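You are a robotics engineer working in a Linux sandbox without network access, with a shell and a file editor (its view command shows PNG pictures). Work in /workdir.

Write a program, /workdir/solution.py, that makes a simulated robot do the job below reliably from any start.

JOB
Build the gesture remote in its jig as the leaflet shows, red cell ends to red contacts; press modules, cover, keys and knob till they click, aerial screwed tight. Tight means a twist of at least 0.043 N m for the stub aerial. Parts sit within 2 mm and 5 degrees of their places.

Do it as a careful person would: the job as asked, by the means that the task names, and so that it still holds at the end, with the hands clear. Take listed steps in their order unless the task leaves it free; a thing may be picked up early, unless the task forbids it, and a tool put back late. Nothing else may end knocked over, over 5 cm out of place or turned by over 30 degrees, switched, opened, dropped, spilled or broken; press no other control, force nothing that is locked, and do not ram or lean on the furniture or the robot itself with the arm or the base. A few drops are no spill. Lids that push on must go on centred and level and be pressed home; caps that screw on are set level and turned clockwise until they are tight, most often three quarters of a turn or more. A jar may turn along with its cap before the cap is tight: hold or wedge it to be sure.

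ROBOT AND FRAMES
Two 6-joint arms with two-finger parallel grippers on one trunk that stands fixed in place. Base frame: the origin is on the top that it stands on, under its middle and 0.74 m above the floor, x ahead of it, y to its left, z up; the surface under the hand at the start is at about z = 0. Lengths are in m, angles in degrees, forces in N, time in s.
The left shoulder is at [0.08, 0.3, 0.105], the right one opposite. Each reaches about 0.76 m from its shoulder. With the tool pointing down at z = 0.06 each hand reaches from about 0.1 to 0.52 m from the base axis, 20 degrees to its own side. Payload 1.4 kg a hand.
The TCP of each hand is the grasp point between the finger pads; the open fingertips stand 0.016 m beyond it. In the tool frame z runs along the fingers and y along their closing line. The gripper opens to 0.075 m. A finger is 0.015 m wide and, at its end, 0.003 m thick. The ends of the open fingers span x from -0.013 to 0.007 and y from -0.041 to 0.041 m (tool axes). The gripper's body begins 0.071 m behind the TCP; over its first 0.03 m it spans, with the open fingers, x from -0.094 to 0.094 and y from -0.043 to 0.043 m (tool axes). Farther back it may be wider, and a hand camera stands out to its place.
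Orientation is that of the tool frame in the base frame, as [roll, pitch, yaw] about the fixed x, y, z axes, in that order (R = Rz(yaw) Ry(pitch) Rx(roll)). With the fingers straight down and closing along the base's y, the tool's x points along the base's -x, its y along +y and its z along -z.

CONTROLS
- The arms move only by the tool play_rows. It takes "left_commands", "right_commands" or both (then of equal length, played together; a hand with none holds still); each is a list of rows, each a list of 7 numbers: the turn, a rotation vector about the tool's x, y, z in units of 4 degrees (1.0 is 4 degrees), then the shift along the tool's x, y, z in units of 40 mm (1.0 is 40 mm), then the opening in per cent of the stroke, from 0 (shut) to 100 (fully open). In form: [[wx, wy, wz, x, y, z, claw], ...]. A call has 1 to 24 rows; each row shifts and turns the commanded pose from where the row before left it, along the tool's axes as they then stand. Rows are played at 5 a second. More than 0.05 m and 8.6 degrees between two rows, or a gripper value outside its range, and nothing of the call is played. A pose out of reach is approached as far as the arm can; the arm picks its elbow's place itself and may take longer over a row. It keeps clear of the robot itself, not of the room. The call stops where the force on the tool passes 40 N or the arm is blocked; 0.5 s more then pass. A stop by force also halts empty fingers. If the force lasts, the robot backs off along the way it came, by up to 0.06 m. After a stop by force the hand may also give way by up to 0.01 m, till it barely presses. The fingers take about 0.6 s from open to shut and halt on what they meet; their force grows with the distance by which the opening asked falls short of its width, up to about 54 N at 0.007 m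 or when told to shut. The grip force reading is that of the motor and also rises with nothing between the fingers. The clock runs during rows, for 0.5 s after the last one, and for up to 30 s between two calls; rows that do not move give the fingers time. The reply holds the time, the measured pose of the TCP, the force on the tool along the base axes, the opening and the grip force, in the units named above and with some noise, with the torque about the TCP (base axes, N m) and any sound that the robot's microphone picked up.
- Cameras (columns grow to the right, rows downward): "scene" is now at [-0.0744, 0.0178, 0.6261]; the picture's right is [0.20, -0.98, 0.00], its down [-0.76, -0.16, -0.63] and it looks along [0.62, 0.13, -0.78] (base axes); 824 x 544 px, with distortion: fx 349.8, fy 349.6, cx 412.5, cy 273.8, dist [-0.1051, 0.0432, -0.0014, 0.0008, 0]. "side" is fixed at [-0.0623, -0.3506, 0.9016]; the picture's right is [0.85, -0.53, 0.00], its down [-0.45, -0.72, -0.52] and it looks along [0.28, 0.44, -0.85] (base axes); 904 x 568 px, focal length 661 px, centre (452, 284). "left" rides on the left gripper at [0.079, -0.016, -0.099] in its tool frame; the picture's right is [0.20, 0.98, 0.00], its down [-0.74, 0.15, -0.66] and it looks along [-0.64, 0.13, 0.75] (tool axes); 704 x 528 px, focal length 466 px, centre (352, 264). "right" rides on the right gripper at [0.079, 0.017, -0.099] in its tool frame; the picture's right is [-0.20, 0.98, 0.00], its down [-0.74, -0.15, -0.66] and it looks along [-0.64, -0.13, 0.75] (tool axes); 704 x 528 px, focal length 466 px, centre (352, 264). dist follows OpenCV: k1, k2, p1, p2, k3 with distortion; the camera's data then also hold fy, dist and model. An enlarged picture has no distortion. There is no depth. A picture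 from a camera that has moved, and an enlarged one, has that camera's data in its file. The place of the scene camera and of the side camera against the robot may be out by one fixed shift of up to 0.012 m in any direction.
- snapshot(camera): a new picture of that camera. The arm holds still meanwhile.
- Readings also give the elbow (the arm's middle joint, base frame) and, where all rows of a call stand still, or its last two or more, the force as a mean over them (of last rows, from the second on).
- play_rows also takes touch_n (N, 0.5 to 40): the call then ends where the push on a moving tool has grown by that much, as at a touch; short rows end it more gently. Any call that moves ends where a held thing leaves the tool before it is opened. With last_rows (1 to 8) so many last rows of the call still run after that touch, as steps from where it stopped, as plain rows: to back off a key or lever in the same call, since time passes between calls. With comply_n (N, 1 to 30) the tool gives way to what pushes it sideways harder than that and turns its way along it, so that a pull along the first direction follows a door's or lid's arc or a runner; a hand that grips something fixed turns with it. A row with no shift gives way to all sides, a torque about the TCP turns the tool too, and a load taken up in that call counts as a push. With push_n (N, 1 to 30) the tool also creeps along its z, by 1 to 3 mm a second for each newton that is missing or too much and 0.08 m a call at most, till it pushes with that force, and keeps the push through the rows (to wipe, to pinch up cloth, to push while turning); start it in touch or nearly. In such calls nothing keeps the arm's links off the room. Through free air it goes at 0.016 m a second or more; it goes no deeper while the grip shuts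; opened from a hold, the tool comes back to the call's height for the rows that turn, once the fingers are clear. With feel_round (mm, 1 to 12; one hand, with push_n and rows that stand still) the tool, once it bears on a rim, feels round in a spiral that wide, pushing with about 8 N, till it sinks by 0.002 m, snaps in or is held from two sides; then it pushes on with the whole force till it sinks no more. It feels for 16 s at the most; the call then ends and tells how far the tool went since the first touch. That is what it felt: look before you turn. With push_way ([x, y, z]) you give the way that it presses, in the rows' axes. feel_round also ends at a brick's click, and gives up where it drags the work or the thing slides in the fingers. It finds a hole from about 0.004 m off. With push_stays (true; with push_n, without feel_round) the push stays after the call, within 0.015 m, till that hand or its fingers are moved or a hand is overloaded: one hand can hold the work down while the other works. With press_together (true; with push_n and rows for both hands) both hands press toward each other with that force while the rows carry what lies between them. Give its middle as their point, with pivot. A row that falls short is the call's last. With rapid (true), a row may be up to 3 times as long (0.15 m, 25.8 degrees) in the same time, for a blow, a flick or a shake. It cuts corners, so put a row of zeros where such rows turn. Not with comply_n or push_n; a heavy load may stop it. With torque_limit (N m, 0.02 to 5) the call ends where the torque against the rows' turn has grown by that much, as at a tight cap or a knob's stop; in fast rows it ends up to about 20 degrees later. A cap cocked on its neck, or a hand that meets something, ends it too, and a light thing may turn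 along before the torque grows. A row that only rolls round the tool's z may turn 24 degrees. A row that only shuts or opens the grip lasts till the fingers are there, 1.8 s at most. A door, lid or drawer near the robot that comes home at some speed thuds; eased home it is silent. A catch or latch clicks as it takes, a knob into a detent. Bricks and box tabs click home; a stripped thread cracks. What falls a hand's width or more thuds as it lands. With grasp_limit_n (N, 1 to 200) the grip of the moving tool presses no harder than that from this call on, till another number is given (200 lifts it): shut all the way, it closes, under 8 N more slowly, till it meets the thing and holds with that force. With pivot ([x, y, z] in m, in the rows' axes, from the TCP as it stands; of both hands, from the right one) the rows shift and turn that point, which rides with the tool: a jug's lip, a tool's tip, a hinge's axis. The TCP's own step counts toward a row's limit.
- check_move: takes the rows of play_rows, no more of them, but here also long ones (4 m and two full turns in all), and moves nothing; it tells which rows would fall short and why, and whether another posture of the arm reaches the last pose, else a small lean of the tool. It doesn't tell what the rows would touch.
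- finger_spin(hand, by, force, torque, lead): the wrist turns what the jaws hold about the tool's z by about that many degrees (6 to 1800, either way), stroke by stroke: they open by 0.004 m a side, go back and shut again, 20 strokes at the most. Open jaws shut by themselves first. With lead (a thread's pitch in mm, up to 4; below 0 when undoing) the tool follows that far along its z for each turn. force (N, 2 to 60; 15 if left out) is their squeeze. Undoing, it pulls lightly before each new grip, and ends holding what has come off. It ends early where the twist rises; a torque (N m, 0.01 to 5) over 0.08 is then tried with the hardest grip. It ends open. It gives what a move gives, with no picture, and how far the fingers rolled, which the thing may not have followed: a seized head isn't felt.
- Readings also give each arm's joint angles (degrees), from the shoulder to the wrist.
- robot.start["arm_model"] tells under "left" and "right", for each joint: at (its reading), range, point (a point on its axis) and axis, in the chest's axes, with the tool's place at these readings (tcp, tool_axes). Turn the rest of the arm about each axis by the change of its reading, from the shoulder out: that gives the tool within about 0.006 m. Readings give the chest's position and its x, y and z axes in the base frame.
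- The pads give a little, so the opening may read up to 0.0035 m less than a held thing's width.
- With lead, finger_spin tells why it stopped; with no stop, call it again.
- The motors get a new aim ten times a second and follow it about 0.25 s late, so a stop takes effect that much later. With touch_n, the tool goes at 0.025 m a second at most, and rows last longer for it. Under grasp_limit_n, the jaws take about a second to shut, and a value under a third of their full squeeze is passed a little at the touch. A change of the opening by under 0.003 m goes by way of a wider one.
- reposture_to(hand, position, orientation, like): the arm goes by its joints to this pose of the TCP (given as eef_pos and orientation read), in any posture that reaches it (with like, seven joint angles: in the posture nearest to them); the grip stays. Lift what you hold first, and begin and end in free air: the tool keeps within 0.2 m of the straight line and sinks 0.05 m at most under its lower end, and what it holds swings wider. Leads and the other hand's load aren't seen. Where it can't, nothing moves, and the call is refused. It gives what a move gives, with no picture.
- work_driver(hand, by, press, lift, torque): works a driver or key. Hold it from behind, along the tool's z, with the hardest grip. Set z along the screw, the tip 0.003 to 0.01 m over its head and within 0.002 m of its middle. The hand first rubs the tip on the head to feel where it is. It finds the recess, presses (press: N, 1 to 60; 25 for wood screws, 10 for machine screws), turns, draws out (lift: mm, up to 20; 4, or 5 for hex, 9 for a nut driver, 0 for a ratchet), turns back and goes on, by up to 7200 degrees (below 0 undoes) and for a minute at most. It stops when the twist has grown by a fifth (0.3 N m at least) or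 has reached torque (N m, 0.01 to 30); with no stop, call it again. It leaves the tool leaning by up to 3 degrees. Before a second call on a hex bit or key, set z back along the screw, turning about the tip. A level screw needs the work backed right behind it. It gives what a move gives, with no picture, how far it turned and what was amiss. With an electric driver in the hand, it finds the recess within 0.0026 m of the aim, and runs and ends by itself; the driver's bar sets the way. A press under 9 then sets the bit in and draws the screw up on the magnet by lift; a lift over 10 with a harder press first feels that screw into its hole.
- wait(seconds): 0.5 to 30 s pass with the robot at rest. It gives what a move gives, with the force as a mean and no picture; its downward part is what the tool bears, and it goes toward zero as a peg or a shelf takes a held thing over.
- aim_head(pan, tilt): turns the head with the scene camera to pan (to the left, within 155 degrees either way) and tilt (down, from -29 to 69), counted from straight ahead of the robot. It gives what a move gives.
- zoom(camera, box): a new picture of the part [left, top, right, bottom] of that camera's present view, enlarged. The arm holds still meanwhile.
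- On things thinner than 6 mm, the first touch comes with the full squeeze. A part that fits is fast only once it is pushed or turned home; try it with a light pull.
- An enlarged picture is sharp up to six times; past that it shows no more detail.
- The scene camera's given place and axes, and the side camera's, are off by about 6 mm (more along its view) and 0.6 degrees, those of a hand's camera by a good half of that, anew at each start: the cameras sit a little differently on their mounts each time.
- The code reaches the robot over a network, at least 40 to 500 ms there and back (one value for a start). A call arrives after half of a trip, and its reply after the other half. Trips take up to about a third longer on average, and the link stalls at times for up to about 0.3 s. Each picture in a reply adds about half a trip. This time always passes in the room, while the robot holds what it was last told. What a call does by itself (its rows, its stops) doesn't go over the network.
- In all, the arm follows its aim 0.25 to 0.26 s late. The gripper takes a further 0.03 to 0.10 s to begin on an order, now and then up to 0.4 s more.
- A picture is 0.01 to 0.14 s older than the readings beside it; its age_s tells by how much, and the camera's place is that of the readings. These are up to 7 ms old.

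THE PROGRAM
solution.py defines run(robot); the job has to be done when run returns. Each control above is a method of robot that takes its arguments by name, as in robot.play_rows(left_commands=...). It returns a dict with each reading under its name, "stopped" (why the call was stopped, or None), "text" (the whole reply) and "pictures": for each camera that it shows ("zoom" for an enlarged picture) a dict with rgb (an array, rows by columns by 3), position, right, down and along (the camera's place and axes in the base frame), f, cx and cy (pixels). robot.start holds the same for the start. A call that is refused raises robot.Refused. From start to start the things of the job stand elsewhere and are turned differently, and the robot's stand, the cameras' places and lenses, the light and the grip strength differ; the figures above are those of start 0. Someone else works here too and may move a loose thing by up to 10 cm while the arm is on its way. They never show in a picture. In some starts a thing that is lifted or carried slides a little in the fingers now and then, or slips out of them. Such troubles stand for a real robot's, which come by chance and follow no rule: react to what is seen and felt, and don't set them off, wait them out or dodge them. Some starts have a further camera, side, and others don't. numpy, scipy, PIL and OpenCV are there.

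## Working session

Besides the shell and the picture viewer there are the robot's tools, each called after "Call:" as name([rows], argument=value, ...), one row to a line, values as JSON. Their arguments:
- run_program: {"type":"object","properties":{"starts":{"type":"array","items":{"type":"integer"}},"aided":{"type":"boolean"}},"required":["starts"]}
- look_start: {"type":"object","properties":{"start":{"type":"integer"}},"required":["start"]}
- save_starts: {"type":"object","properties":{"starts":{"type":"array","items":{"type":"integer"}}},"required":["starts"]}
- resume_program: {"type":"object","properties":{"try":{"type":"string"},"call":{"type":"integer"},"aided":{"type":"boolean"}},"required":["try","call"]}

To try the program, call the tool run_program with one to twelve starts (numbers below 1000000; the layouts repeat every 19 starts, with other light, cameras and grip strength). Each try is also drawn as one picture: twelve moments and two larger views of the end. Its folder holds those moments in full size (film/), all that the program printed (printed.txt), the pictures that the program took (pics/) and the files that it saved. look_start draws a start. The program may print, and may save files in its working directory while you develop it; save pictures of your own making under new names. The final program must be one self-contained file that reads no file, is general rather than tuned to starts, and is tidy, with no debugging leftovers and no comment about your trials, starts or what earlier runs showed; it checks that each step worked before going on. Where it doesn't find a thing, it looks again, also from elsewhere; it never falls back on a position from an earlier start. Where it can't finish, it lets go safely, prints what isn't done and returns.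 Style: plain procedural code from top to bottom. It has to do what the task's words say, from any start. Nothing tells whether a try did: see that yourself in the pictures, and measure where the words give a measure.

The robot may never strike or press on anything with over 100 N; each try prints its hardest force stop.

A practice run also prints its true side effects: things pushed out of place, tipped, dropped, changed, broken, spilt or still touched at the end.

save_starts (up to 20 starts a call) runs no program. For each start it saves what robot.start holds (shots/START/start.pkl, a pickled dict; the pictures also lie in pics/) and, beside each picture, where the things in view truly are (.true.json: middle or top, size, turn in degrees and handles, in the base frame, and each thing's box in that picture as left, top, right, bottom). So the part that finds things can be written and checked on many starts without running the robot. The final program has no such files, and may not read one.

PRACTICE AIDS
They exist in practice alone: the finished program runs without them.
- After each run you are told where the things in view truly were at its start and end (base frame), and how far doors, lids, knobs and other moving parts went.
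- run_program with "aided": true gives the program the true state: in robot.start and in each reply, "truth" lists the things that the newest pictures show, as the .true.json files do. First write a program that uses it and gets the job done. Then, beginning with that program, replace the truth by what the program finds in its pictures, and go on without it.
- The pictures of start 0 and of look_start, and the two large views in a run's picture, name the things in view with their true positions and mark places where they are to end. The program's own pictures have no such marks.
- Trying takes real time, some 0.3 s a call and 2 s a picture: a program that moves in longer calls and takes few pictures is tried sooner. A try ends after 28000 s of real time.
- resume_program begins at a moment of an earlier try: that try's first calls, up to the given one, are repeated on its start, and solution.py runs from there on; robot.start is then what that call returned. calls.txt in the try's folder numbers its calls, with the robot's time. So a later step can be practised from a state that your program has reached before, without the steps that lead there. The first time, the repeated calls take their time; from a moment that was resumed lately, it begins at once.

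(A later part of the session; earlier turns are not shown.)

Call:
run_program(starts=[40,41,45,47,48,49,50,51])

```text
start 40: the program ran to its end; ended at 258 s after 137 calls; force stops 0; side effects: none; picture: runs/021_start40/film.png
truly, at the start (base frame, m): red-tipped cell middle [0.268, 0.392, 0.007], turned 56.0 degrees; red-tipped cell middle [0.145, -0.095, 0.007], turned -40.0 degrees; red-tipped cell middle [0.221, 0.062, 0.025], turned -23.0 degrees; main board middle [0.44, 0.225, 0.043], turned -90.0 degrees; tilt module middle [0.444, 0.067, 0.024], turned 38.0 degrees; screen module middle [0.334, -0.279, 0.025], turned -19.0 degrees; radio module middle [0.273, -0.365, 0.007], turned 86.0 degrees; buzzer middle [0.452, 0.126, 0.025], turned 87.0 degrees; remote cover middle [0.458, -0.241, 0.036], turned 98.0 degrees; blue key cap middle [0.496, -0.037, 0.024], turned 69.0 degrees; purple key cap middle [0.345, -0.377, 0.006], turned -144.0 degrees; yellow key cap middle [0.374, -0.099, 0.024], turned 125.0 degrees; green key cap middle [0.234, -0.186, 0.024], turned -158.0 degrees; red key cap middle [0.358, -0.182, 0.024], turned 149.0 degrees; white key cap middle [0.159, -0.143, 0.006], turned 19.0 degrees; speed knob middle [0.347, 0.372, 0.008], turned 171.0 degrees
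truly, at the end (base frame, m): red-tipped cell middle [0.268, 0.392, 0.007], turned 56.0 degrees; red-tipped cell middle [0.144, -0.101, 0.007], turned -41.0 degrees; red-tipped cell middle [0.221, 0.062, 0.025], turned -23.0 degrees; main board middle [0.44, 0.225, 0.043], turned -90.0 degrees; tilt module middle [0.444, 0.067, 0.024], turned 38.0 degrees; screen module middle [0.334, -0.279, 0.025], turned -19.0 degrees; radio module middle [0.241, -0.045, 0.025], turned 90.0 degrees; buzzer middle [0.452, 0.126, 0.025], turned 87.0 degrees; remote cover middle [0.458, -0.241, 0.036], turned 98.0 degrees; blue key cap middle [0.496, -0.037, 0.024], turned 69.0 degrees; purple key cap middle [0.345, -0.377, 0.006], turned -144.0 degrees; yellow key cap middle [0.374, -0.099, 0.024], turned 125.0 degrees; green key cap middle [0.234, -0.186, 0.024], turned -158.0 degrees; red key cap middle [0.358, -0.182, 0.024], turned 149.0 degrees; white key cap middle [0.159, -0.143, 0.006], turned 19.0 degrees; speed knob middle [0.347, 0.372, 0.008], turned 171.0 degrees
Not fitted: cell, cell, cell, board, screen module, tilt module, radio module, buzzer, cover, blue key, purple key, yellow key, green key, red key, white key, knob, aerial.

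start 41: the program ran to its end; ended at 523 s after 256 calls; force stops 0; side effects: none; picture: runs/021_start41/film.png
truly, at the start (base frame, m): red-tipped cell middle [0.101, 0.109, 0.007], turned -17.0 degrees; red-tipped cell middle [0.146, 0.047, 0.021], turned 8.0 degrees; red-tipped cell middle [0.17, 0.137, 0.025], turned -160.0 degrees; main board middle [0.39, 0.275, 0.043], turned -90.0 degrees; tilt module middle [0.4, -0.03, 0.024], turned -174.0 degrees; screen module middle [0.205, 0.05, 0.025], turned -89.0 degrees; radio module middle [0.136, -0.13, 0.009], turned -53.0 degrees; buzzer middle [0.226, 0.43, 0.008], turned 28.0 degrees; remote cover middle [0.358, -0.22, 0.036], turned 86.0 degrees; blue key cap middle [0.188, -0.038, 0.024], turned 0.0 degrees; purple key cap middle [0.386, 0.05, 0.024], turned 79.0 degrees; yellow key cap middle [0.155, -0.303, 0.006], turned 137.0 degrees; green key cap middle [0.138, -0.087, 0.008], turned -66.0 degrees; red key cap middle [0.193, -0.313, 0.006], turned 171.0 degrees; white key cap middle [0.09, -0.094, 0.006], turned 35.0 degrees; speed knob middle [0.188, 0.382, 0.026], turned -47.0 degrees
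truly, at the end (base frame, m): red-tipped cell middle [0.101, 0.109, 0.007], turned -17.0 degrees; red-tipped cell middle [0.14, 0.049, 0.018], turned 7.0 degrees; red-tipped cell middle [0.17, 0.137, 0.025], turned -160.0 degrees; main board middle [0.39, 0.275, 0.043], turned -90.0 degrees; tilt module middle [0.4, -0.03, 0.024], turned -174.0 degrees; screen module middle [0.205, 0.05, 0.025], turned -89.0 degrees; radio module middle [0.136, -0.13, 0.009], turned -53.0 degrees; buzzer middle [0.308, 0.359, 0.025], turned -62.0 degrees; remote cover middle [0.358, -0.22, 0.036], turned 86.0 degrees; blue key cap middle [0.188, -0.038, 0.024], turned 0.0 degrees; purple key cap middle [0.386, 0.05, 0.024], turned 79.0 degrees; yellow key cap middle [0.155, -0.303, 0.006], turned 137.0 degrees; green key cap middle [0.231, -0.073, 0.024], turned 28.0 degrees; red key cap middle [0.193, -0.313, 0.006], turned 171.0 degrees; white key cap middle [0.09, -0.094, 0.006], turned 35.0 degrees; speed knob middle [0.188, 0.382, 0.026], turned -47.0 degrees
Not fitted: cell, cell, cell, board, screen module, tilt module, radio module, buzzer, cover, blue key, purple key, yellow key, green key, red key, white key, knob, aerial.

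start 45: the program ran to its end; ended at 469 s after 262 calls; force stops 0; side effects: none; picture: runs/021_start45/film.png
truly, at the start (base frame, m): red-tipped cell middle [0.146, 0.222, 0.007], turned 165.0 degrees; red-tipped cell middle [0.142, -0.095, 0.007], turned 157.0 degrees; red-tipped cell middle [0.337, 0.341, 0.025], turned 59.0 degrees; main board middle [0.44, 0.275, 0.043], turned -90.0 degrees; tilt module middle [0.227, 0.207, 0.024], turned 45.0 degrees; screen module middle [0.182, 0.016, 0.009], turned -69.0 degrees; radio module middle [0.268, -0.226, 0.025], turned -2.0 degrees; buzzer middle [0.246, 0.108, 0.025], turned 175.0 degrees; remote cover middle [0.426, -0.14, 0.036], turned -107.0 degrees; blue key cap middle [0.357, -0.286, 0.008], turned -180.0 degrees; purple key cap middle [0.143, -0.135, 0.006], turned -87.0 degrees; yellow key cap middle [0.18, -0.13, 0.006], turned 157.0 degrees; green key cap middle [0.393, -0.275, 0.024], turned 171.0 degrees; red key cap middle [0.19, -0.224, 0.006], turned -96.0 degrees; white key cap middle [0.31, -0.261, 0.024], turned 35.0 degrees; speed knob middle [0.369, 0.418, 0.012], turned 3.0 degrees
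truly, at the end (base frame, m): red-tipped cell middle [0.146, 0.222, 0.007], turned 165.0 degrees; red-tipped cell middle [0.142, -0.095, 0.007], turned 157.0 degrees; red-tipped cell middle [0.337, 0.341, 0.025], turned 59.0 degrees; main board middle [0.44, 0.275, 0.043], turned -90.0 degrees; tilt module middle [0.227, 0.207, 0.024], turned 45.0 degrees; screen module middle [0.182, 0.017, 0.009], turned -69.0 degrees; radio module middle [0.268, -0.226, 0.025], turned -2.0 degrees; buzzer middle [0.246, 0.108, 0.025], turned 175.0 degrees; remote cover middle [0.426, -0.14, 0.036], turned -107.0 degrees; blue key cap middle [0.224, -0.058, 0.024], turned -162.0 degrees; purple key cap middle [0.143, -0.129, 0.006], turned -86.0 degrees; yellow key cap middle [0.234, 0.054, 0.024], turned -162.0 degrees; green key cap middle [0.393, -0.275, 0.024], turned 171.0 degrees; red key cap middle [0.19, -0.224, 0.006], turned -96.0 degrees; white key cap middle [0.31, -0.261, 0.024], turned 35.0 degrees; speed knob middle [0.114, 0.054, 0.008], turned 87.0 degrees
Not fitted: cell, cell, cell, board, screen module, tilt module, radio module, buzzer, cover, blue key, purple key, yellow key, green key, red key, white key, knob, aerial.

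start 47: the program ran to its end; ended at 333 s after 191 calls; force stops 0; side effects: none; picture: runs/021_start47/film.png
truly, at the start (base frame, m): red-tipped cell middle [0.162, -0.039, 0.007], turned -82.0 degrees; red-tipped cell middle [0.457, -0.24, 0.025], turned 8.0 degrees; red-tipped cell middle [0.133, -0.164, 0.007], turned 136.0 degrees; main board middle [0.44, 0.075, 0.043], turned -90.0 degrees; tilt module middle [0.166, 0.03, 0.006], turned -72.0 degrees; screen module middle [0.247, -0.202, 0.025], turned -48.0 degrees; radio module middle [0.245, -0.087, 0.025], turned -20.0 degrees; buzzer middle [0.481, -0.128, 0.025], turned 150.0 degrees; remote cover middle [0.44, -0.355, 0.036], turned -90.0 degrees; blue key cap middle [0.177, -0.448, 0.006], turned 119.0 degrees; purple key cap middle [0.188, -0.298, 0.008], turned 86.0 degrees; yellow key cap middle [0.428, -0.491, 0.008], turned 38.0 degrees; green key cap middle [0.194, -0.358, 0.006], turned 117.0 degrees; red key cap middle [0.244, -0.545, 0.006], turned 107.0 degrees; white key cap middle [0.345, -0.44, 0.024], turned 30.0 degrees; speed knob middle [0.407, 0.198, 0.026], turned -162.0 degrees
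truly, at the end (base frame, m): red-tipped cell middle [0.162, -0.039, 0.007], turned -82.0 degrees; red-tipped cell middle [0.457, -0.24, 0.025], turned 8.0 degrees; red-tipped cell middle [0.133, -0.164, 0.007], turned 136.0 degrees; main board middle [0.44, 0.075, 0.043], turned -90.0 degrees; tilt module middle [0.166, 0.03, 0.006], turned -72.0 degrees; screen module middle [0.244, -0.198, 0.025], turned -44.0 degrees; radio module middle [0.245, -0.087, 0.025], turned -20.0 degrees; buzzer middle [0.481, -0.128, 0.025], turned 150.0 degrees; remote cover middle [0.44, -0.355, 0.036], turned -90.0 degrees; blue key cap middle [0.177, -0.448, 0.006], turned 119.0 degrees; purple key cap middle [0.333, -0.389, 0.024], turned -170.0 degrees; yellow key cap middle [0.312, -0.329, 0.024], turned 134.0 degrees; green key cap middle [0.194, -0.358, 0.006], turned 117.0 degrees; red key cap middle [0.244, -0.545, 0.006], turned 107.0 degrees; white key cap middle [0.27, -0.454, 0.024], turned 32.0 degrees; speed knob middle [0.407, 0.198, 0.026], turned -162.0 degrees
Not fitted: cell, cell, cell, board, screen module, tilt module, radio module, buzzer, cover, blue key, purple key, yellow key, green key, red key, white key, knob, aerial.

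start 48: the program ran to its end; ended at 659 s after 432 calls; force stops 0; side effects: none; picture: runs/021_start48/film.png
truly, at the start (base frame, m): red-tipped cell middle [0.28, -0.213, 0.025], turned 131.0 degrees; red-tipped cell middle [0.287, 0.189, 0.025], turned 126.0 degrees; red-tipped cell middle [0.113, 0.306, 0.007], turned -105.0 degrees; main board middle [0.44, 0.175, 0.043], turned -90.0 degrees; tilt module middle [0.142, -0.062, 0.006], turned -25.0 degrees; screen module middle [0.177, -0.173, 0.009], turned 148.0 degrees; radio module middle [0.5, 0.006, 0.025], turned 148.0 degrees; buzzer middle [0.319, 0.282, 0.025], turned 118.0 degrees; remote cover middle [0.433, -0.294, 0.036], turned 7.0 degrees; blue key cap middle [0.215, -0.018, 0.024], turned -26.0 degrees; purple key cap middle [0.348, -0.429, 0.006], turned 78.0 degrees; yellow key cap middle [0.211, -0.362, 0.024], turned 82.0 degrees; green key cap middle [0.346, -0.173, 0.024], turned 113.0 degrees; red key cap middle [0.218, -0.12, 0.024], turned 124.0 degrees; white key cap middle [0.217, -0.268, 0.024], turned -47.0 degrees; speed knob middle [0.165, 0.209, 0.008], turned 134.0 degrees
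truly, at the end (base frame, m): red-tipped cell middle [0.28, -0.213, 0.025], turned 131.0 degrees; red-tipped cell middle [0.287, 0.189, 0.025], turned 126.0 degrees; red-tipped cell middle [0.113, 0.306, 0.007], turned -105.0 degrees; main board middle [0.44, 0.175, 0.043], turned -90.0 degrees; tilt module middle [0.142, -0.062, 0.006], turned -25.0 degrees; screen module middle [0.348, 0.403, 0.007], turned -122.0 degrees; radio module middle [0.5, 0.006, 0.025], turned 148.0 degrees; buzzer middle [0.321, 0.282, 0.025], turned 118.0 degrees; remote cover middle [0.433, -0.294, 0.036], turned 8.0 degrees; blue key cap middle [0.215, -0.018, 0.024], turned -25.0 degrees; purple key cap middle [0.348, -0.429, 0.006], turned 78.0 degrees; yellow key cap middle [0.211, -0.362, 0.024], turned 82.0 degrees; green key cap middle [0.346, -0.173, 0.024], turned 113.0 degrees; red key cap middle [0.218, -0.12, 0.024], turned 124.0 degrees; white key cap middle [0.217, -0.268, 0.024], turned -46.0 degrees; speed knob middle [0.165, 0.209, 0.008], turned 134.0 degrees
Not fitted: cell, cell, cell, board, screen module, tilt module, radio module, buzzer, cover, blue key, purple key, yellow key, green key, red key, white key, knob, aerial.

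start 49: the program ran to its end; ended at 931 s after 602 calls; force stops 0; side effects: none; picture: runs/021_start49/film.png
truly, at the start (base frame, m): red-tipped cell middle [0.404, 0.238, 0.007], turned -176.0 degrees; red-tipped cell middle [0.185, -0.236, 0.007], turned 75.0 degrees; red-tipped cell middle [0.239, 0.059, 0.025], turned -109.0 degrees; main board middle [0.44, -0.025, 0.043], turned -90.0 degrees; tilt module middle [0.345, -0.413, 0.024], turned 33.0 degrees; screen module middle [0.234, -0.366, 0.025], turned -131.0 degrees; radio module middle [0.292, -0.642, 0.007], turned 159.0 degrees; buzzer middle [0.146, -0.18, 0.007], turned 162.0 degrees; remote cover middle [0.44, -0.455, 0.036], turned -90.0 degrees; blue key cap middle [0.371, -0.349, 0.024], turned 89.0 degrees; purple key cap middle [0.274, -0.528, 0.024], turned 82.0 degrees; yellow key cap middle [0.332, -0.525, 0.024], turned -117.0 degrees; green key cap middle [0.181, -0.462, 0.006], turned 179.0 degrees; red key cap middle [0.428, -0.257, 0.024], turned -96.0 degrees; white key cap middle [0.329, -0.609, 0.006], turned 11.0 degrees; speed knob middle [0.15, 0.015, 0.008], turned -156.0 degrees
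truly, at the end (base frame, m): red-tipped cell middle [0.404, 0.238, 0.007], turned -176.0 degrees; red-tipped cell middle [0.185, -0.236, 0.007], turned 75.0 degrees; red-tipped cell middle [0.239, 0.059, 0.025], turned -109.0 degrees; main board middle [0.44, -0.025, 0.043], turned -90.0 degrees; tilt module middle [0.345, -0.413, 0.024], turned 33.0 degrees; screen module middle [0.234, -0.366, 0.025], turned -131.0 degrees; radio module middle [0.292, -0.642, 0.007], turned 159.0 degrees; buzzer middle [0.171, -0.109, 0.007], turned 161.0 degrees; remote cover middle [0.44, -0.455, 0.036], turned -90.0 degrees; blue key cap middle [0.371, -0.349, 0.024], turned 89.0 degrees; purple key cap middle [0.274, -0.528, 0.024], turned 82.0 degrees; yellow key cap middle [0.332, -0.525, 0.024], turned -117.0 degrees; green key cap middle [0.181, -0.462, 0.006], turned 179.0 degrees; red key cap middle [0.428, -0.257, 0.024], turned -96.0 degrees; white key cap middle [0.329, -0.609, 0.006], turned 11.0 degrees; speed knob middle [0.15, 0.015, 0.008], turned -156.0 degrees
Not fitted: cell, cell, cell, board, screen module, tilt module, radio module, buzzer, cover, blue key, purple key, yellow key, green key, red key, white key, knob, aerial.

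start 50: the program ran to its end; ended at 592 s after 418 calls; force stops 0; side effects: none; picture: runs/021_start50/film.png
truly, at the start (base frame, m): red-tipped cell middle [0.142, 0.117, 0.007], turned -93.0 degrees; red-tipped cell middle [0.219, -0.025, 0.025], turned -116.0 degrees; red-tipped cell middle [0.449, -0.108, 0.025], turned -64.0 degrees; main board middle [0.44, 0.175, 0.043], turned -90.0 degrees; tilt module middle [0.278, -0.202, 0.024], turned 96.0 degrees; screen module middle [0.19, -0.23, 0.009], turned -88.0 degrees; radio module middle [0.266, 0.002, 0.025], turned -137.0 degrees; buzzer middle [0.502, -0.012, 0.025], turned -84.0 degrees; remote cover middle [0.44, -0.255, 0.036], turned -90.0 degrees; blue key cap middle [0.351, -0.187, 0.024], turned -48.0 degrees; purple key cap middle [0.295, -0.248, 0.024], turned -52.0 degrees; yellow key cap middle [0.244, -0.388, 0.008], turned 1.0 degrees; green key cap middle [0.178, -0.11, 0.006], turned 128.0 degrees; red key cap middle [0.287, -0.387, 0.008], turned -179.0 degrees; white key cap middle [0.289, -0.42, 0.006], turned -70.0 degrees; speed knob middle [0.179, 0.231, 0.008], turned -157.0 degrees
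truly, at the end (base frame, m): red-tipped cell middle [0.142, 0.117, 0.007], turned -93.0 degrees; red-tipped cell middle [0.219, -0.025, 0.025], turned -116.0 degrees; red-tipped cell middle [0.449, -0.108, 0.025], turned -64.0 degrees; main board middle [0.44, 0.175, 0.043], turned -90.0 degrees; tilt module middle [0.278, -0.202, 0.024], turned 96.0 degrees; screen module middle [0.316, -0.341, 0.025], turned 27.0 degrees; radio module middle [0.266, 0.002, 0.025], turned -137.0 degrees; buzzer middle [0.504, -0.011, 0.025], turned -84.0 degrees; remote cover middle [0.44, -0.255, 0.036], turned -90.0 degrees; blue key cap middle [0.351, -0.187, 0.024], turned -48.0 degrees; purple key cap middle [0.295, -0.248, 0.024], turned -52.0 degrees; yellow key cap middle [0.257, -0.121, 0.024], turned -115.0 degrees; green key cap middle [0.356, 0.268, 0.024], turned 178.0 degrees; red key cap middle [0.35, -0.243, 0.024], turned -6.0 degrees; white key cap middle [0.289, -0.42, 0.006], turned -70.0 degrees; speed knob middle [0.179, 0.231, 0.008], turned -157.0 degrees
Not fitted: cell, cell, cell, board, screen module, tilt module, radio module, buzzer, cover, blue key, purple key, yellow key, green key, red key, white key, knob, aerial.

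start 51: the program ran to its end; ended at 480 s after 304 calls; force stops 0; side effects: none; picture: runs/021_start51/film.png
truly, at the start (base frame, m): red-tipped cell middle [0.21, 0.077, 0.025], turned 170.0 degrees; red-tipped cell middle [0.232, -0.059, 0.025], turned -1.0 degrees; red-tipped cell middle [0.149, -0.104, 0.007], turned 163.0 degrees; main board middle [0.44, 0.175, 0.043], turned -90.0 degrees; tilt module middle [0.338, -0.266, 0.024], turned -94.0 degrees; screen module middle [0.343, -0.371, 0.025], turned -152.0 degrees; radio module middle [0.158, -0.169, 0.007], turned 64.0 degrees; buzzer middle [0.439, -0.11, 0.025], turned 2.0 degrees; remote cover middle [0.44, -0.255, 0.036], turned -90.0 degrees; blue key cap middle [0.32, -0.43, 0.006], turned 90.0 degrees; purple key cap middle [0.248, -0.088, 0.024], turned -94.0 degrees; yellow key cap middle [0.149, -0.068, 0.006], turned 81.0 degrees; green key cap middle [0.202, -0.414, 0.006], turned -83.0 degrees; red key cap middle [0.168, -0.384, 0.006], turned -41.0 degrees; white key cap middle [0.26, -0.387, 0.008], turned -175.0 degrees; speed knob middle [0.229, 0.106, 0.026], turned -49.0 degrees
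truly, at the end (base frame, m): red-tipped cell middle [0.21, 0.077, 0.025], turned 170.0 degrees; red-tipped cell middle [0.235, -0.073, 0.025], turned 2.0 degrees; red-tipped cell middle [0.149, -0.104, 0.007], turned 163.0 degrees; main board middle [0.44, 0.175, 0.043], turned -90.0 degrees; tilt module middle [0.338, -0.266, 0.024], turned -94.0 degrees; screen module middle [0.343, -0.371, 0.025], turned -152.0 degrees; radio module middle [0.158, -0.169, 0.007], turned 64.0 degrees; buzzer middle [0.439, -0.11, 0.025], turned 2.0 degrees; remote cover middle [0.44, -0.255, 0.036], turned -90.0 degrees; blue key cap middle [0.32, -0.43, 0.006], turned 90.0 degrees; purple key cap middle [0.248, -0.088, 0.024], turned -94.0 degrees; yellow key cap middle [0.149, -0.068, 0.006], turned 81.0 degrees; green key cap middle [0.202, -0.414, 0.006], turned -83.0 degrees; red key cap middle [0.168, -0.384, 0.006], turned -41.0 degrees; white key cap middle [0.241, -0.003, 0.024], turned 36.0 degrees; speed knob middle [0.229, 0.106, 0.026], turned -49.0 degrees
Not fitted: cell, cell, cell, board, screen module, tilt module, radio module, buzzer, cover, blue key, purple key, yellow key, green key, red key, white key, knob, aerial.
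```

```bash
cd /workdir; for s in 40 41 45 47; do echo "== $s"; W=150 ./lg 21 $s 60 'look|ERR|grip|gone|READY|UNSEEN|outline|none|rough|reply' | cut -c7- | awk '{$1="";print}' ; done
```

```text
== 40
 look radio module (0.50 0.74) [0.5 -1.9 2.4] 177.55 2.49
 grip 26.00 25.10 [-1.7 1.4 1.6] gap 2.50
 look radio module (0.37 0.51) [1.4 -1.3 0.1] 60.07 19.93
 look radio module (0.55 0.82) [-2.8 3.2 -2.1] 102.91 14.20
 ERR 83 the fingers did not get round the radio module
 look radio module (0.55 0.46) [2.6 1.7 1.0] 104.48 19.02
 grip 26.00 25.00 [0.7 0.7 -0.1] gap 5.00
 look radio module (0.48 0.57) [-1.0 1.5 0.5] 0.85 20.83
 look radio module (0.61 0.56) [0.7 1.3 -2.3] 0.52 15.80
 grip 18.00 17.10 [0.9 1.6 -1.0] gap 5.00
 READY radio module 4
 look radio module (0.64 0.55) [-0.8 1.6 -0.9] 0.23 17.53
== 41
 reply 96 {'right hand out of reach, approached as far as the arm can': "row 1 (row 1: the arm would meet the robot's body; short by 0.00
 ERR 97 the fingers did not get round the radio module
 reply 99 {'right hand out of reach, approached as far as the arm can': "row 12 (row 12: the arm would meet the robot's body; short by 0.
 look radio module (0.48 0.57) [0.2 -1.3 0.6] 104.31 0.68
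 reply 105 {'right hand out of reach, approached as far as the arm can': "row 1 (row 1: the arm would meet the robot's body; short by 0.0
 reply 106 {'right hand out of reach, approached as far as the arm can': "row 1 (row 1: the arm would meet the robot's body; short by 0.0
 ERR 107 the fingers did not get round the radio module
 look radio module (0.50 0.57) [-0.1 0.7 0.1] 103.92 0.16
 reply 110 {'right hand out of reach, approached as far as the arm can': "row 11 (row 11: the arm would meet the robot's body; short by 0
 reply 111 {'right hand out of reach, approached as far as the arm can': "row 1 (row 1: the arm would meet the robot's body; short by 0.0
 reply 112 {'right hand out of reach, approached as far as the arm can': "row 1 (row 1: the arm would meet the robot's body; short by 0.0
 reply 114 {'right hand out of reach, approached as far as the arm can': "row 1 (row 1: the arm would meet the robot's body; short by 0.0
 ERR 115 the right hand did not get through
 reply 116 {'right hand out of reach, approached as far as the arm can': "row 10 (row 10: the arm would meet the robot's body; short by 0
 look radio module (0.44 0.59) [-3.5 -3.1 1.4] 103.80 1.46
 reply 120 {'right hand out of reach, approached as far as the arm can': "row 1 (row 1: the arm would meet the robot's body; short by 0.0
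 reply 121 {'right hand out of reach, approached as far as the arm can': "row 1 (row 1: the arm would meet the robot's body; short by 0.0
 ERR 122 the fingers did not get round the radio module
 reply 123 {'right hand out of reach, approached as far as the arm can': "row 10 (row 10: the arm would meet the robot's body; short by 0
 reply 125 {'right hand out of reach, approached as far as the arm can': "row 17 (row 17: the arm would meet the robot's body; short by 0
 reply 126 {'right hand out of reach, approached as far as the arm can': "row 1 (row 1: the arm would meet the robot's body; short by 0.0
 ERR 126 the right hand did not get through
 look radio module (0.49 0.60) [-0.4 0.8 0.4] 103.69 0.41
 reply 133 {'right hand out of reach, approached as far as the arm can': "row 1 (row 1: the arm would meet the robot's body; short by 0.0
 reply 134 {'right hand out of reach, approached as far as the arm can': "row 1 (row 1: the arm would meet the robot's body; short by 0.0
 ERR 135 the fingers did not get round the radio module
 look buzzer (0.35 0.62) [-1.8 -0.9 0.2] 78.97 0.19
 reply 141 {'left hand out of reach, approached as far as the arm can': "row 19 (row 19: the arm would meet the robot's body; short by 0.
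 reply 142 {'left hand out of reach, approached as far as the arm can': "row 2 (row 2: the arm would meet the robot's body; short by 0.01
 reply 143 {'left hand out of reach, approached as far as the arm can': "row 2 (row 2: the arm would meet the robot's body; short by 0.02
 ERR 143 the left hand did not get through
 look buzzer (0.35 0.68) [0.2 1.3 0.7] 178.82 1.32
 outline buzzer 0.33
 look buzzer None None None None
 ERR 147 the buzzer is not where it was
 UNSEEN buzzer
 look buzzer (0.34 0.77) [-11.9 11.1 -7.9] 83.26 -7.95
 reply 158 {'left hand out of reach, approached as far as the arm can': "row 23 (row 23: the arm would meet the robot's body; short by 0.
 reply 160 {'left hand out of reach, approached as far as the arm can': "row 1 (row 1: the arm would meet the robot's body; short by 0.02
 reply 161 {'left hand out of reach, approached as far as the arm can': "row 1 (row 1: the arm would meet the robot's body; short by 0.02
 ERR 161 the left hand did not get through
 look buzzer (0.42 0.74) [12.5 1.0 -1.1] 1.19 -0.50
 outline buzzer 0.39
 look buzzer None None None None
 ERR 166 the buzzer is not where it was
 UNSEEN buzzer
 look buzzer (0.38 0.57) [-4.1 1.2 1.6] 81.29 1.76
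 grip 16.00 14.70 [-0.8 -0.6 -0.2] gap 5.00
 look buzzer (0.71 0.54) [-0.6 -3.8 -1.9] 0.66 18.20
 look buzzer (0.86 0.47) [1.0 0.8 -0.7] 0.46 17.35
 grip 16.00 15.90 [0.6 1.1 -1.2] gap 5.00
 READY buzzer 6
 look buzzer (0.86 0.47) [-0.5 0.2 -0.4] 0.57 18.19
 look green key (0.38 0.37) [0.7 0.4 -0.1] 90.61 -0.12
 grip 16.00 14.70 [0.4 0.2 -0.0] gap 5.00
 look green key (0.75 0.56) [-0.3 -2.0 -1.4] 3.88 19.45
 look green key (0.88 0.97) [0.7 0.3 -3.1] 0.29 15.40
 grip 16.00 14.70 [-0.3 0.0 -0.4] gap 5.00
 READY green key 2
 look green key (0.86 0.98) [0.3 -0.1 -0.5] 0.30 18.06
== 45
 look screen module (0.51 0.21) [-0.4 -0.0 0.8] 38.32 0.49
 grip 50.00 49.00 [-0.4 0.3 -0.1] gap 5.00
 READY screen module 1
 look screen module (0.53 0.20) [-0.1 0.5 0.1] 38.36 0.75
 plan blue key none [363.1 -288.5 8.3] 87.56
 look blue key (0.55 0.92) [1.7 -1.7 -4.4] 90.03 -4.08
 look blue key (0.55 0.93) [-0.9 4.0 -1.1] 90.17 -1.10
 grip 16.00 14.60 [0.5 -0.5 -0.5] gap 2.50
 look blue key (0.78 0.97) [0.3 1.7 -1.0] 0.31 18.32
 outline blue key 0.07
 look blue key None None None None
 ERR 110 the blue key is not where it was
 UNSEEN blue key
 look blue key (0.78 0.97) [-0.3 -0.9 0.7] 0.53 18.69
 grip 16.00 14.60 [-0.3 -0.3 0.5] gap 5.00
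 READY blue key 3
 reply 134 stopped in row 2 (left hand): the force on the tool changed by as much as was asked; the commanded pose now li F [0.1 0.0 1.0]
 look blue key (0.81 0.96) [0.9 0.4 1.2] 0.72 19.42
 look yellow key (0.48 0.38) [-0.5 -2.1 1.6] 176.98 1.37
 grip 16.00 14.60 [0.1 0.8 1.1] gap 5.00
 look yellow key (0.71 0.75) [0.6 6.0 -1.5] 84.92 16.89
 look yellow key (0.57 0.94) [0.7 5.0 -1.4] 85.52 16.64
 grip 16.00 14.60 [0.5 0.4 -0.2] gap 5.00
 look yellow key (0.69 0.91) [-0.4 -0.0 -3.3] 1.04 17.23
 look yellow key (0.71 0.91) [0.2 -1.3 -0.2] 0.28 17.91
 grip 16.00 14.80 [0.1 0.1 -0.4] gap 5.00
 READY yellow key 3
 reply 199 stopped in row 2 (left hand): the force on the tool changed by as much as was asked; the commanded pose now li F [-2.8 4.5 -1.
 look yellow key (0.70 0.89) [0.0 -0.1 -0.3] 0.35 18.33
 look knob (0.63 0.96) [-1.4 0.8 1.2] 89.84 1.34
 grip 24.00 22.60 [1.4 -0.4 -0.7] gap 5.00
 reply 220 stopped in row 2 (left hand): the force on the tool changed by as much as was asked; the commanded pose now li F [2.6 -1.7 -0.
 look knob (0.79 0.90) [-1.5 4.8 -1.8] 0.28 1.50
 look knob (0.67 0.93) [0.5 -0.1 -2.6] 1.23 -2.78
 grip 24.00 22.80 [-1.0 0.1 -1.2] gap 5.00
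 READY knob 2
 reply 240 stopped in row 2 (left hand): the force on the tool changed by as much as was asked; the commanded pose now li F [-1.0 1.6 0.7
 look knob (0.69 0.94) [-1.8 0.0 -1.5] 1.51 -0.15
 plan aerial none [279.6 350.7 58.5] 0.09
 look aerial (0.77 0.09) [-1.4 0.5 -1.3] 1.04 16.56
 ERR 246 no way to grip the aerial
 plan aerial none [277.6 351.0 58.6] 1.04
 look aerial (0.80 0.28) [0.2 0.4 -0.6] 0.91 17.45
 ERR 248 no way to grip the aerial
 plan aerial none [277.8 351.1 58.6] 0.91
 look aerial (0.78 0.23) [0.8 -0.5 -0.2] 1.05 17.75
 ERR 250 no way to grip the aerial
 plan aerial none [278.4 350.7 58.6] 1.05
 look aerial (0.77 0.11) [-0.3 -0.1 -0.5] 1.16 17.53
 ERR 252 no way to grip the aerial
 plan aerial none [277.9 350.6 58.6] 1.16
 look aerial (0.81 0.30) [0.1 0.1 0.6] 0.94 18.58
 ERR 255 no way to grip the aerial
 plan aerial none [278.1 350.9 58.6] 0.94
 look aerial (0.78 0.11) [0.2 -0.3 -0.5] 1.13 17.50
 ERR 257 no way to grip the aerial
 plan aerial none [278.0 350.6 58.6] 1.13
 look aerial (0.76 0.19) [-0.9 -0.1 -0.3] 1.27 17.65
 ERR 259 no way to grip the aerial
== 47
 look purple key (0.41 0.97) [-0.1 -0.3 -4.3] 89.51 -4.03
 grip 12.30 11.50 [0.9 -0.4 0.4] gap 2.50
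 look purple key (0.50 0.93) [2.3 -2.5 -0.6] 91.61 16.84
 look purple key (0.58 0.88) [-1.7 1.8 0.1] 90.29 18.27
 grip 16.00 14.70 [0.4 0.1 -0.9] gap 5.00
 reply 91 stopped in row 2 (right hand): the force on the tool changed by as much as was asked; the commanded pose now l F [0.0 -0.3 0.4]
 look purple key (0.73 0.96) [0.4 0.4 -4.6] 0.52 17.70
 look purple key (0.76 0.94) [1.4 -0.0 -2.0] 0.57 15.99
 grip 16.00 15.00 [-0.2 0.1 -1.4] gap 5.00
 READY purple key 3
 look purple key (0.76 0.93) [0.9 -0.3 0.8] 0.20 18.51
 plan yellow key none [439.3 -481.9 8.3] 93.35
 look yellow key (0.58 0.92) [5.3 -3.6 -3.7] 96.55 -3.94
 plan yellow key right 33.06 False tilt 0.00 76.22 65.86 rough (to [360.0 -295.0 26.2] 92.05)
 look yellow key (0.36 0.88) [-0.6 -5.2 -7.9] 91.68 -7.60
 plan yellow key right 32.57 False tilt 4.87 6.75 10.91 rough (to [360.0 -295.0 26.4] 94.34)
 grip 17.67 15.00 [2.3 -0.2 0.7] gap 5.00
 look yellow key (0.62 0.83) [-1.4 3.5 -2.3] 92.81 15.74
 look yellow key (0.68 0.70) [-0.6 1.7 0.0] 89.79 18.25
 look yellow key (0.58 0.67) [-1.3 -1.1 -2.1] 88.35 15.77
 ERR 149 the fingers did not get round the yellow key
 look yellow key (0.63 0.89) [3.2 -3.8 0.2] 90.97 18.26
 grip 16.00 15.00 [-0.4 0.2 -1.2] gap 5.00
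 reply 166 stopped in row 1 (right hand): the force on the tool changed by as much as was asked; the commanded pose now l F [-0.2 0.7 0.4
 look yellow key (0.70 0.87) [-5.9 0.6 -21.9] 0.58 19.75
 look yellow key (0.72 0.78) [1.5 0.9 -0.5] 0.28 17.53
 grip 16.00 15.00 [-0.1 1.4 -0.5] gap 5.00
 READY yellow key 4
 look yellow key (0.72 0.77) [0.6 -0.4 0.4] 0.34 18.23
```

```bash
cd /workdir; for s in 48 49 50 51; do echo "== $s"; W=120 ./lg 21 $s 300 'look|ERR|grip|gone|READY|UNSEEN|outline|none|rough|reply' | cut -c7- | awk '{$1="";print}' | grep -v "force on the tool changed" | sed "s/hand out of reach, approached as far as the arm can//" | awk '{k=$1 $3 $4; if (k!=p || $1!="reply") print; p=k}' | head -48; done
```

```text
== 48
 UNSEEN cell
 plan cell none [109.1 297.7 7.0] 0.21
 ERR 162 no place to look from
 plan cell none [109.1 297.7 7.0] 0.21
 ERR 162 no place to look from
 plan cell none [109.1 297.7 7.0] 0.21
 ERR 162 no place to look from
 plan cell none [109.1 297.7 7.0] 0.21
 ERR 162 no place to look from
 plan cell none [109.1 297.7 7.0] 0.21
 ERR 162 no place to look from
 plan cell none [109.1 297.7 7.0] 0.21
 ERR 162 no place to look from
 plan cell none [109.1 297.7 7.0] 0.21
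 ERR 162 no place to look from
 plan screen module none [176.7 -180.6 8.7] 39.26
 look screen module (0.73 0.71) [-0.1 1.8 0.1] 38.35 0.26
 plan screen module left 30.05 False tilt 0.00 723.49 17.98 rough (to [345.0 395.0 11.7] 17.42)
 look screen module (0.72 0.82) [-1.6 -4.3 2.9] 39.29 2.71
 plan screen module left 29.35 False tilt 0.98 4.61 0.87 rough (to [345.0 395.0 11.7] 17.42)
 grip 54.84 18.20 [-10.2 -11.1 9.9] gap 5.00
 ERR 185 the screen module slipped from the fingers
 UNSEEN screen module
 reply 228 {'heard': 'thud'} F [-2.9 1.2 -4.2] [-0.5 0.8 1.0]
 look screen module (0.70 0.67) [-8.2 -4.2 7.7] 1.17 7.87
 grip 50.00 49.10 [-1.6 0.3 2.7] gap 5.00
 look screen module (0.59 0.60) [-1.9 1.3 -1.3] 0.88 1.83
 look screen module (0.74 0.79) [0.9 -0.7 -0.2] 1.01 -0.28
 grip 28.00 27.00 [-0.2 1.4 -1.0] gap 5.00
 READY screen module 3
 look screen module (0.72 0.83) [-1.8 1.8 0.6] 1.02 0.48
 UNSEEN buzzer
 look buzzer (0.80 0.66) [0.7 -5.7 0.4] 1.47 18.39
 grip 16.00 14.70 [-0.1 -1.0 0.0] gap 5.00
 READY buzzer 1
 look buzzer (0.75 0.58) [1.0 1.4 0.2] 1.55 18.19
== 49
 UNSEEN buzzer
 outline buzzer 0.19
 look buzzer None None None None
 ERR 188 the buzzer is not where it was
 UNSEEN buzzer
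 look buzzer (0.66 0.44) [-0.1 -0.5 0.2] 0.73 0.25
 grip 16.00 15.80 [-0.0 -1.2 -0.8] gap 5.00
 READY buzzer 2
 look buzzer (0.69 0.45) [-0.7 -0.4 0.2] 0.70 0.47
 UNSEEN white key
 ERR 336 the white key was not found
 UNSEEN white key
 ERR 462 the white key was not found
 UNSEEN white key
 ERR 599 the white key was not found
== 50
 plan screen module none [192.8 -236.7 8.8] 39.14
 look screen module (0.62 0.68) [-0.3 -0.7 0.4] 39.88 0.28
 plan screen module right 28.60 False tilt 25.00 64.30 47.45 rough (to [315.0 -355.0 28.3] 11.31)
 look screen module (0.65 0.82) [-0.4 0.9 0.9] 38.58 0.70
 plan screen module right 28.23 False tilt 24.24 1.37 2.20 rough (to [315.0 -355.0 28.3] 11.31)
 grip 54.17 52.00 [0.8 1.2 -1.2] gap 5.00
 look screen module (0.68 0.92) [0.3 4.6 -2.5] 1.04 19.40
 look screen module (0.69 0.91) [0.7 -0.1 -0.4] 0.16 17.68
 grip 28.00 27.00 [-0.2 -0.7 -0.4] gap 5.00
 READY screen module 2
 look screen module (0.70 0.89) [0.7 1.7 0.4] 0.24 18.20
 UNSEEN buzzer
 look buzzer (0.73 0.47) [-4.8 -2.4 1.0] 1.39 18.81
 grip 16.00 14.60 [1.8 1.3 1.8] gap 5.00
 READY buzzer 1
 look buzzer (0.71 0.49) [2.5 0.6 -1.4] 1.55 17.30
 plan yellow key none [245.6 -388.5 8.6] 83.75
 look yellow key (0.67 0.88) [1.0 -6.9 -2.1] 88.64 -1.62
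 look yellow key (0.57 0.80) [-5.3 -0.2 -0.3] 91.02 -0.21
 ERR 255 the fingers did not get round the yellow key
 look yellow key (0.62 0.90) [0.8 0.8 1.1] 90.93 1.10
 grip 16.00 14.80 [1.0 0.5 1.1] gap 2.50
 look yellow key (0.68 0.67) [4.1 2.4 -1.0] 0.19 17.59
 look yellow key (0.69 0.77) [1.2 -0.2 -1.4] 0.11 16.62
 grip 16.00 14.60 [-0.8 -0.5 -1.0] gap 5.00
 READY yellow key 3
 look yellow key (0.69 0.75) [-0.6 1.3 -1.3] 0.04 18.17
 outline green key 0.80
 look green key (0.80 -0.14) [-1.4 -2.3 1.7] 174.96 1.13
 grip 16.00 15.00 [1.5 1.6 1.0] gap 5.00
 look green key (0.77 0.90) [3.1 2.3 -1.8] 89.88 17.92
 look green key (0.43 0.83) [0.9 -3.1 2.1] 88.98 19.99
 grip 16.00 14.80 [-0.4 0.6 -0.8] gap 5.00
 look green key (0.56 0.09) [0.1 -0.2 -4.3] 5.17 15.97
 look green key (0.82 0.99) [0.5 0.1 -1.9] 0.75 16.71
 grip 16.00 14.60 [-0.8 0.4 -1.0] gap 5.00
 READY green key 3
 look green key (0.85 0.99) [0.7 -1.8 0.9] 0.30 19.11
 plan red key none [288.2 -388.0 8.8] 81.84
 look red key (0.69 0.90) [-1.2 -7.0 -2.0] 89.20 -1.26
 look red key (0.64 0.91) [-1.7 -1.4 0.7] 90.00 0.78
 grip 16.00 15.00 [0.0 0.7 1.1] gap 5.00
 look red key (0.64 0.83) [2.6 -7.0 -2.2] 0.19 18.51
 look red key (0.59 0.89) [2.0 1.3 -1.9] 1.34 15.97
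 grip 16.00 15.00 [0.1 -0.1 -0.6] gap 5.00
 READY red key 2
 look red key (0.59 0.86) [0.6 0.5 0.9] 0.35 18.37
== 51
 UNSEEN white key
 gone green key
 plan white key none [280.8 -376.5 8.4] 85.70
 look white key (0.51 0.86) [-3.1 -2.6 -0.4] 85.97 -0.36
 plan white key right 33.34 False tilt 0.00 67.48 71.36 rough (to [330.0 -310.0 26.1] 90.89)
 look white key (0.65 0.85) [-0.7 1.0 1.7] 89.43 2.03
 plan white key right 33.76 False tilt 3.52 4.06 11.02 rough (to [330.0 -310.0 26.1] 90.96)
 grip 16.78 14.70 [-0.6 0.9 -0.3] gap 2.50
 look white key (0.71 0.92) [1.7 0.4 0.0] 98.20 17.02
 look white key (0.55 0.99) [-0.8 -0.8 1.7] 87.01 19.98
 grip 16.00 15.00 [-2.1 0.4 0.7] gap 5.00
 look white key (0.73 0.86) [5.8 -10.4 -4.0] 1.93 18.71
 look white key (0.88 0.87) [0.8 -3.7 -1.9] 179.46 16.27
 look white key (0.92 0.90) [-1.5 -0.2 -1.7] 177.77 16.10
 ERR 228 the fingers did not get round the white key
 look white key (0.85 0.89) [0.8 -0.5 -0.8] 174.21 16.85
 grip 16.00 15.10 [-0.4 -2.4 1.8] gap 5.00
 outline white key 0.50
 look white key (0.50 0.09) [4.1 -0.4 -4.5] 106.98 16.90
 look white key (0.53 0.30) [-1.0 5.3 -0.3] 85.93 18.34
 grip 16.00 15.00 [1.4 -1.2 -0.0] gap 5.00
 look white key (0.88 0.99) [2.2 0.1 -3.3] 2.39 18.18
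 look white key (0.83 0.30) [-1.0 -1.9 -0.9] 0.49 17.33
 grip 16.00 14.90 [-0.1 0.2 -0.8] gap 5.00
 READY white key 6
 look white key (0.83 0.19) [-0.8 0.9 -0.1] 0.74 18.18
```

```bash
cd /workdir; W=330 ./lg 21 41 400 'plan|reply|travel' | cut -c7- | head -14; cat src/20_arm.py; head -c 1500 runs/021_start41/calls.txt
```

```text
  38 plan cell left 2.99 True tilt 6.06 607.31 89.65  
  39 plan cell left 2.20 True tilt 5.90 4.06 0.37  
  43 plan radio module right 10.86 False tilt 41.92 532.06 137.00  (to [240.0 -85.0 26.1] 20.00)
  44 plan radio module right 10.01 False tilt 43.75 1.53 4.02  (to [240.0 -85.0 26.1] 20.00)
  45   reply 84  {'right hand out of reach, approached as far as the arm can': "row 1 (row 1: the arm would meet the robot's body; short by 0.01 m and 0.0 degrees)"} F [0.0 2.6 1.5] [1.7 1.1 2.9]
  45 plan radio module right 12.25 False tilt 33.75 22.20 179.62  (to [195.0 -100.0 26.1] 20.00)
  45   reply 86  {'right hand out of reach, approached as far as the arm can': "row 9 (row 9: the arm would meet the robot's body; short by 0.003 m and 6.0 degrees)"} F [-0.8 2.0 0.4] [1.5 -0.4 0.3]
  45   reply 87  {'right hand out of reach, approached as far as the arm can': "row 1 (row 1: the arm would meet the robot's body; short by 0.003 m and 6.0 degrees)"} F [0.4 2.2 0.7] [1.2 0.2 -0.3]
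  45 travel fell short 92.80 147.52
  45   reply 88  {'right hand out of reach, approached as far as the arm can': "row 1 (row 1: the arm would meet the robot's body; short by 0.005 m and 6.0 degrees)"} F [-0.9 1.7 -0.1] [1.3 -1.2 -0.1]
  45 travel fell short 87.39 141.15
  45   reply 90  {'right hand out of reach, approached as far as the arm can': "row 22 (row 22: the arm would meet the robot's body; short by 0.004 m and 1.0 degrees)"} F [-0.4 1.0 0.2] [0.8 -0.1 1.3]
  45   reply 91  {'right hand out of reach, approached as far as the arm can': "row 1 (row 1: the arm would meet the robot's body; short by 0.014 m and 1.0 degrees)"} F [-0.7 1.0 0.8] [1.2 0.5 1.6]
  45   reply 92  {'right hand out of reach, approached as far as the arm can': "row 1 (row 1: the arm would meet the robot's body; short by 0.016 m and 1.0 degrees)"} F [-0.9 0.9 -0.2] [0.3 -0.3 2.1]
# ---------------------------------------------------------------- the arms and their errors
# Joint angles here: swing, shoulder, elbow, wrist, sideways tilt and roll, counted alike for both arms.

JOINT_RANGES = np.radians([[-135, 135], [-85, 115], [18, 172], [-87, 87], [-85, 85], [-118, 118]])
JOINT_PLAY = np.radians([0.08, 0.3, 0.22, 0.45, 0.42, 0.45])
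# The errors of an arm: joint offsets, shift and turn of its foot, shift and turn of its tool, sag of two joints.
ERROR_SIZES = np.r_[np.radians([2.5] * 6), [12 * MM, 12 * MM, 4 * MM], np.radians([0.6] * 3), [1.2 * MM] * 3, np.radians([0.3] * 3),
                    np.radians([2, 0.5])]


def reading(reply, side):
    return pose(reply[side + '_eef_pos'], Rotation.from_euler('xyz', reply[side + '_orientation'], degrees=True).as_matrix())


def camera_pose(picture):
    return pose(picture['position'], Rotation.from_matrix(np.c_[picture['right'], picture['down'], picture['along']]).as_matrix())


def make_arm(start, side):
    model = start['arm_model'][side]
    foot, shoulder, _, elbow, wrist, tilt, roll = np.array(model['point']) + start['chest position']
    roll_axis = unit(np.array(model['axis'][6]))
    centre = roll + roll_axis * ((tilt - roll) @ roll_axis)
    return {'side': side, 'outward': np.sign(foot[1]), 'foot': foot * [1, 1, 0],
            'shoulder': (np.linalg.norm((shoulder - foot)[:2]), shoulder[2]),
            'links': np.linalg.norm([elbow - shoulder, wrist - elbow, centre - wrist], axis=1),
            'bend': np.radians(angle_between(elbow - shoulder, wrist - elbow) - model['at'][3]),
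            'tcp': np.array(model['tool_axes']) @ (np.array(model['tcp']) + start['chest position'] - centre),
            'camera': inverse(reading(start, side)) @ camera_pose(start['pictures'][side]), 'mount': np.eye(4),
            'errors': np.zeros(len(ERROR_SIZES)), 'sightings': [], 'fix': np.eye(4), 'parked': None,
            'read': reading(start, side), 'opening': start[side + '_grip_width'], 'claw': 100.0, 'held': None}


def arm_points(arm, q):
    """Shoulder, elbow, wrist and wrist centre."""
    slants = np.cumsum(q[..., 1:4], -1) + [0, arm['bend'], 0]
    steps = np.stack([np.sin(slants), np.cos(slants)], -1) * arm['links'][:, None]
    out, up = np.moveaxis(np.cumsum(np.insert(steps, 0, arm['shoulder'], -2), -2), -1, 0)
    return np.stack([out * np.cos(q[..., :1]), out * np.sin(q[..., :1]), up], -1) + arm['foot']


def forward(arm, q):
    degrees = np.degrees(q)
    R = (turn(UP, degrees[..., 0]) @ turn(ASIDE, degrees[..., 1:4].sum(-1)) @ turn(AHEAD, degrees[..., 4])
         @ turn(UP, degrees[..., 5]))
    return pose(arm_points(arm, q)[..., 3, :] + R @ arm['tcp'], R)


def joints_for(arm, T):
    """The joint angles for a tool pose; NaN where it is too far."""
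    centre = T[..., :3, 3] - T[..., :3, :3] @ arm['tcp'] - arm['foot']
    swing = np.arctan2(centre[..., 1], centre[..., 0])
    cos, sin = np.cos(swing)[..., None], np.sin(swing)[..., None]
    out_row, side_row = cos * T[..., 0, :3] + sin * T[..., 1, :3], cos * T[..., 1, :3] - sin * T[..., 0, :3]
    slant = np.arctan2(out_row[..., 2], T[..., 2, 2]) % (2 * np.pi)
    upper, fore, last = arm['links']
    out = np.hypot(centre[..., 0], centre[..., 1]) - arm['shoulder'][0] - last * np.sin(slant)
    up = centre[..., 2] - arm['shoulder'][1] - last * np.cos(slant)
    with np.errstate(invalid='ignore'):
        crook = np.arccos((out ** 2 + up ** 2 - upper ** 2 - fore ** 2) / (2 * upper * fore))
    shoulder = np.arctan2(out, up) - np.arctan2(fore * np.sin(crook), upper + fore * np.cos(crook))
    elbow = crook - arm['bend']
    return np.stack([swing, shoulder, elbow, slant - shoulder - elbow, -np.arcsin(np.clip(side_row[..., 2], -1, 1)),
                     np.arctan2(side_row[..., 0], side_row[..., 1])], -1)


def error_parts(arm, errors, q):
    """The joints' errors at these angles, and the errors of foot and tool as poses."""
    offsets = np.broadcast_to(errors[:6], q.shape).copy()
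    offsets[..., 1] += errors[18] * (0.5 * np.sin(q[..., 1]) - 0.2)
    offsets[..., 3] += errors[19] * np.sin(q[..., 1:4].sum(-1))
    return offsets, nudged(np.eye(4), errors[6:12], arm['foot']), nudged(np.eye(4), errors[12:18])


def true_pose(arm, q, errors=None):
    offsets, foot, tool = error_parts(arm, arm['errors'] if errors is None else errors, q)
    return foot @ forward(arm, q + offsets) @ tool


def joints_to_reach(arm, T):
    """The joint angles to ask for, so that the tool truly gets to T."""
    _, foot, tool = error_parts(arm, arm['errors'], np.zeros(6))
    q = joints_for(arm, inverse(foot) @ T @ inverse(tool))
    return q - error_parts(arm, arm['errors'], q - arm['errors'][:6])[0]


def joint_room(q):
    """Degrees left to the nearest end of a joint's range."""
    return np.nan_to_num(np.degrees(np.minimum(q - JOINT_RANGES[:, 0], JOINT_RANGES[:, 1] - q).min(-1)), nan=-99.0)


def hand_pose(arm):
    """Where the tool truly is: by the arm's calibration, and by what its camera last saw here."""
    return arm['fix'] @ true_pose(arm, joints_for(arm, arm['read']))


def calibrate(arm):
    """Fit the arm's errors to its sightings: the joint angles, the camera's true pose and the weights of that."""
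    q, cameras, weights = [np.array(column) for column in zip(*arm['sightings'])]
    seen = cameras @ inverse(arm['mount'] @ arm['camera'])
    roots = np.swapaxes(np.linalg.cholesky(weights), 1, 2)

    def misfit(errors):
        return (roots @ difference(true_pose(arm, q, errors), seen)[..., None])[..., 0]

    for _ in range(4):
        now = misfit(arm['errors'])
        slopes = np.stack([(misfit(arm['errors'] + step) - now) * 1e3 for step in np.diag(ERROR_SIZES) / 1e3], -1)
        trust = 1 / np.sqrt(1 + np.sum(now ** 2, 1, keepdims=True) / 30)
        slopes, now = (slopes * trust[..., None]).reshape(-1, len(ERROR_SIZES)), (now * trust).ravel()
        arm['errors'] = arm['errors'] - ERROR_SIZES * np.linalg.solve(
            slopes.T @ slopes + np.eye(len(ERROR_SIZES)), slopes.T @ now + arm['errors'] / ERROR_SIZES)


def tool_pose(position, facing, pitch=0.0, lean=0.0):
    """The tool with its camera facing that heading, and the fingers pitched that way and leant sideways."""
    return pose(position, turn(UP, facing) @ turn(ASIDE, 180 - np.asarray(pitch, float)) @ turn(AHEAD, lean))


1 0.5 s snapshot
2 1.1 s zoom
3 7.2 s play_rows
4 8.3 s play_rows
5 14.0 s play_rows
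6 15.2 s play_rows
7 16.8 s aim_head
8 17.1 s snapshot
9 17.7 s zoom
10 19.4 s aim_head
11 19.6 s snapshot
12 20.3 s zoom
13 23.4 s zoom
14 25.0 s zoom
15 31.1 s zoom
16 33.0 s zoom
17 34.6 s zoom
18 38.1 s zoom
19 39.8 s zoom
20 41.3 s zoom
21 48.2 s play_rows
22 50.2 s play_rows
23 51.6 s play_rows
24 51.9 s snapshot
25 57.2 s play_rows
26 58.6 s play_rows
27 58.9 s snapshot
28 63.8 s play_rows
29 64.1 s snapshot
30 68.7 s play_rows
31 70.2 s play_rows
32 70.5 s snapshot
33 75.8 s play_rows
34 76.1 s snapshot
35 83.6 s play_rows
36 86.0 s play_rows
37 87.4 s play_rows
38 93.1 s play_rows
39 95.7 s play_rows
40 96.0 s snapshot
41 101.8 s play_rows
42 102.2 s snapshot
43 107.3 s play_rows
44 107.6 s snapshot
45 112.5 s play_rows
46 113.9 s play_rows
47 114.2 s snapshot
48 118.2 s play_rows
49 119.6 s play_rows
50 119.9 s snapshot
51 127.9 s play_rows
52 130.5 s play_rows
53 131.9 s play_rows
54 137.6 s play_rows
55 141.4 s play_rows
56 142.8 s play_rows
57 143.1 s zoom
58 145.6 s play_rows
59 146.8 s play_rows
60 148.2 s play_rows
61 149.5 s play_rows
62 150.7 s play_rows
63 151.9 s play_rows
64 153.7 s play_rows
65 155.5 s play_rows
66 155.8 s zoom
67 157.9 s play_rows
68 158.2 s zoom
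69 160.4 s play_rows
70 161.7 s play_rows
71 162.9 s play_rows
72 164.8 s play_rows
73 166.6 s play_rows
74 166.9 s zoom
75 175.2 s play_rows
76 179.0 s play_rows
77 180.4 s play_rows
78 186.1 s play_rows
79 18
```

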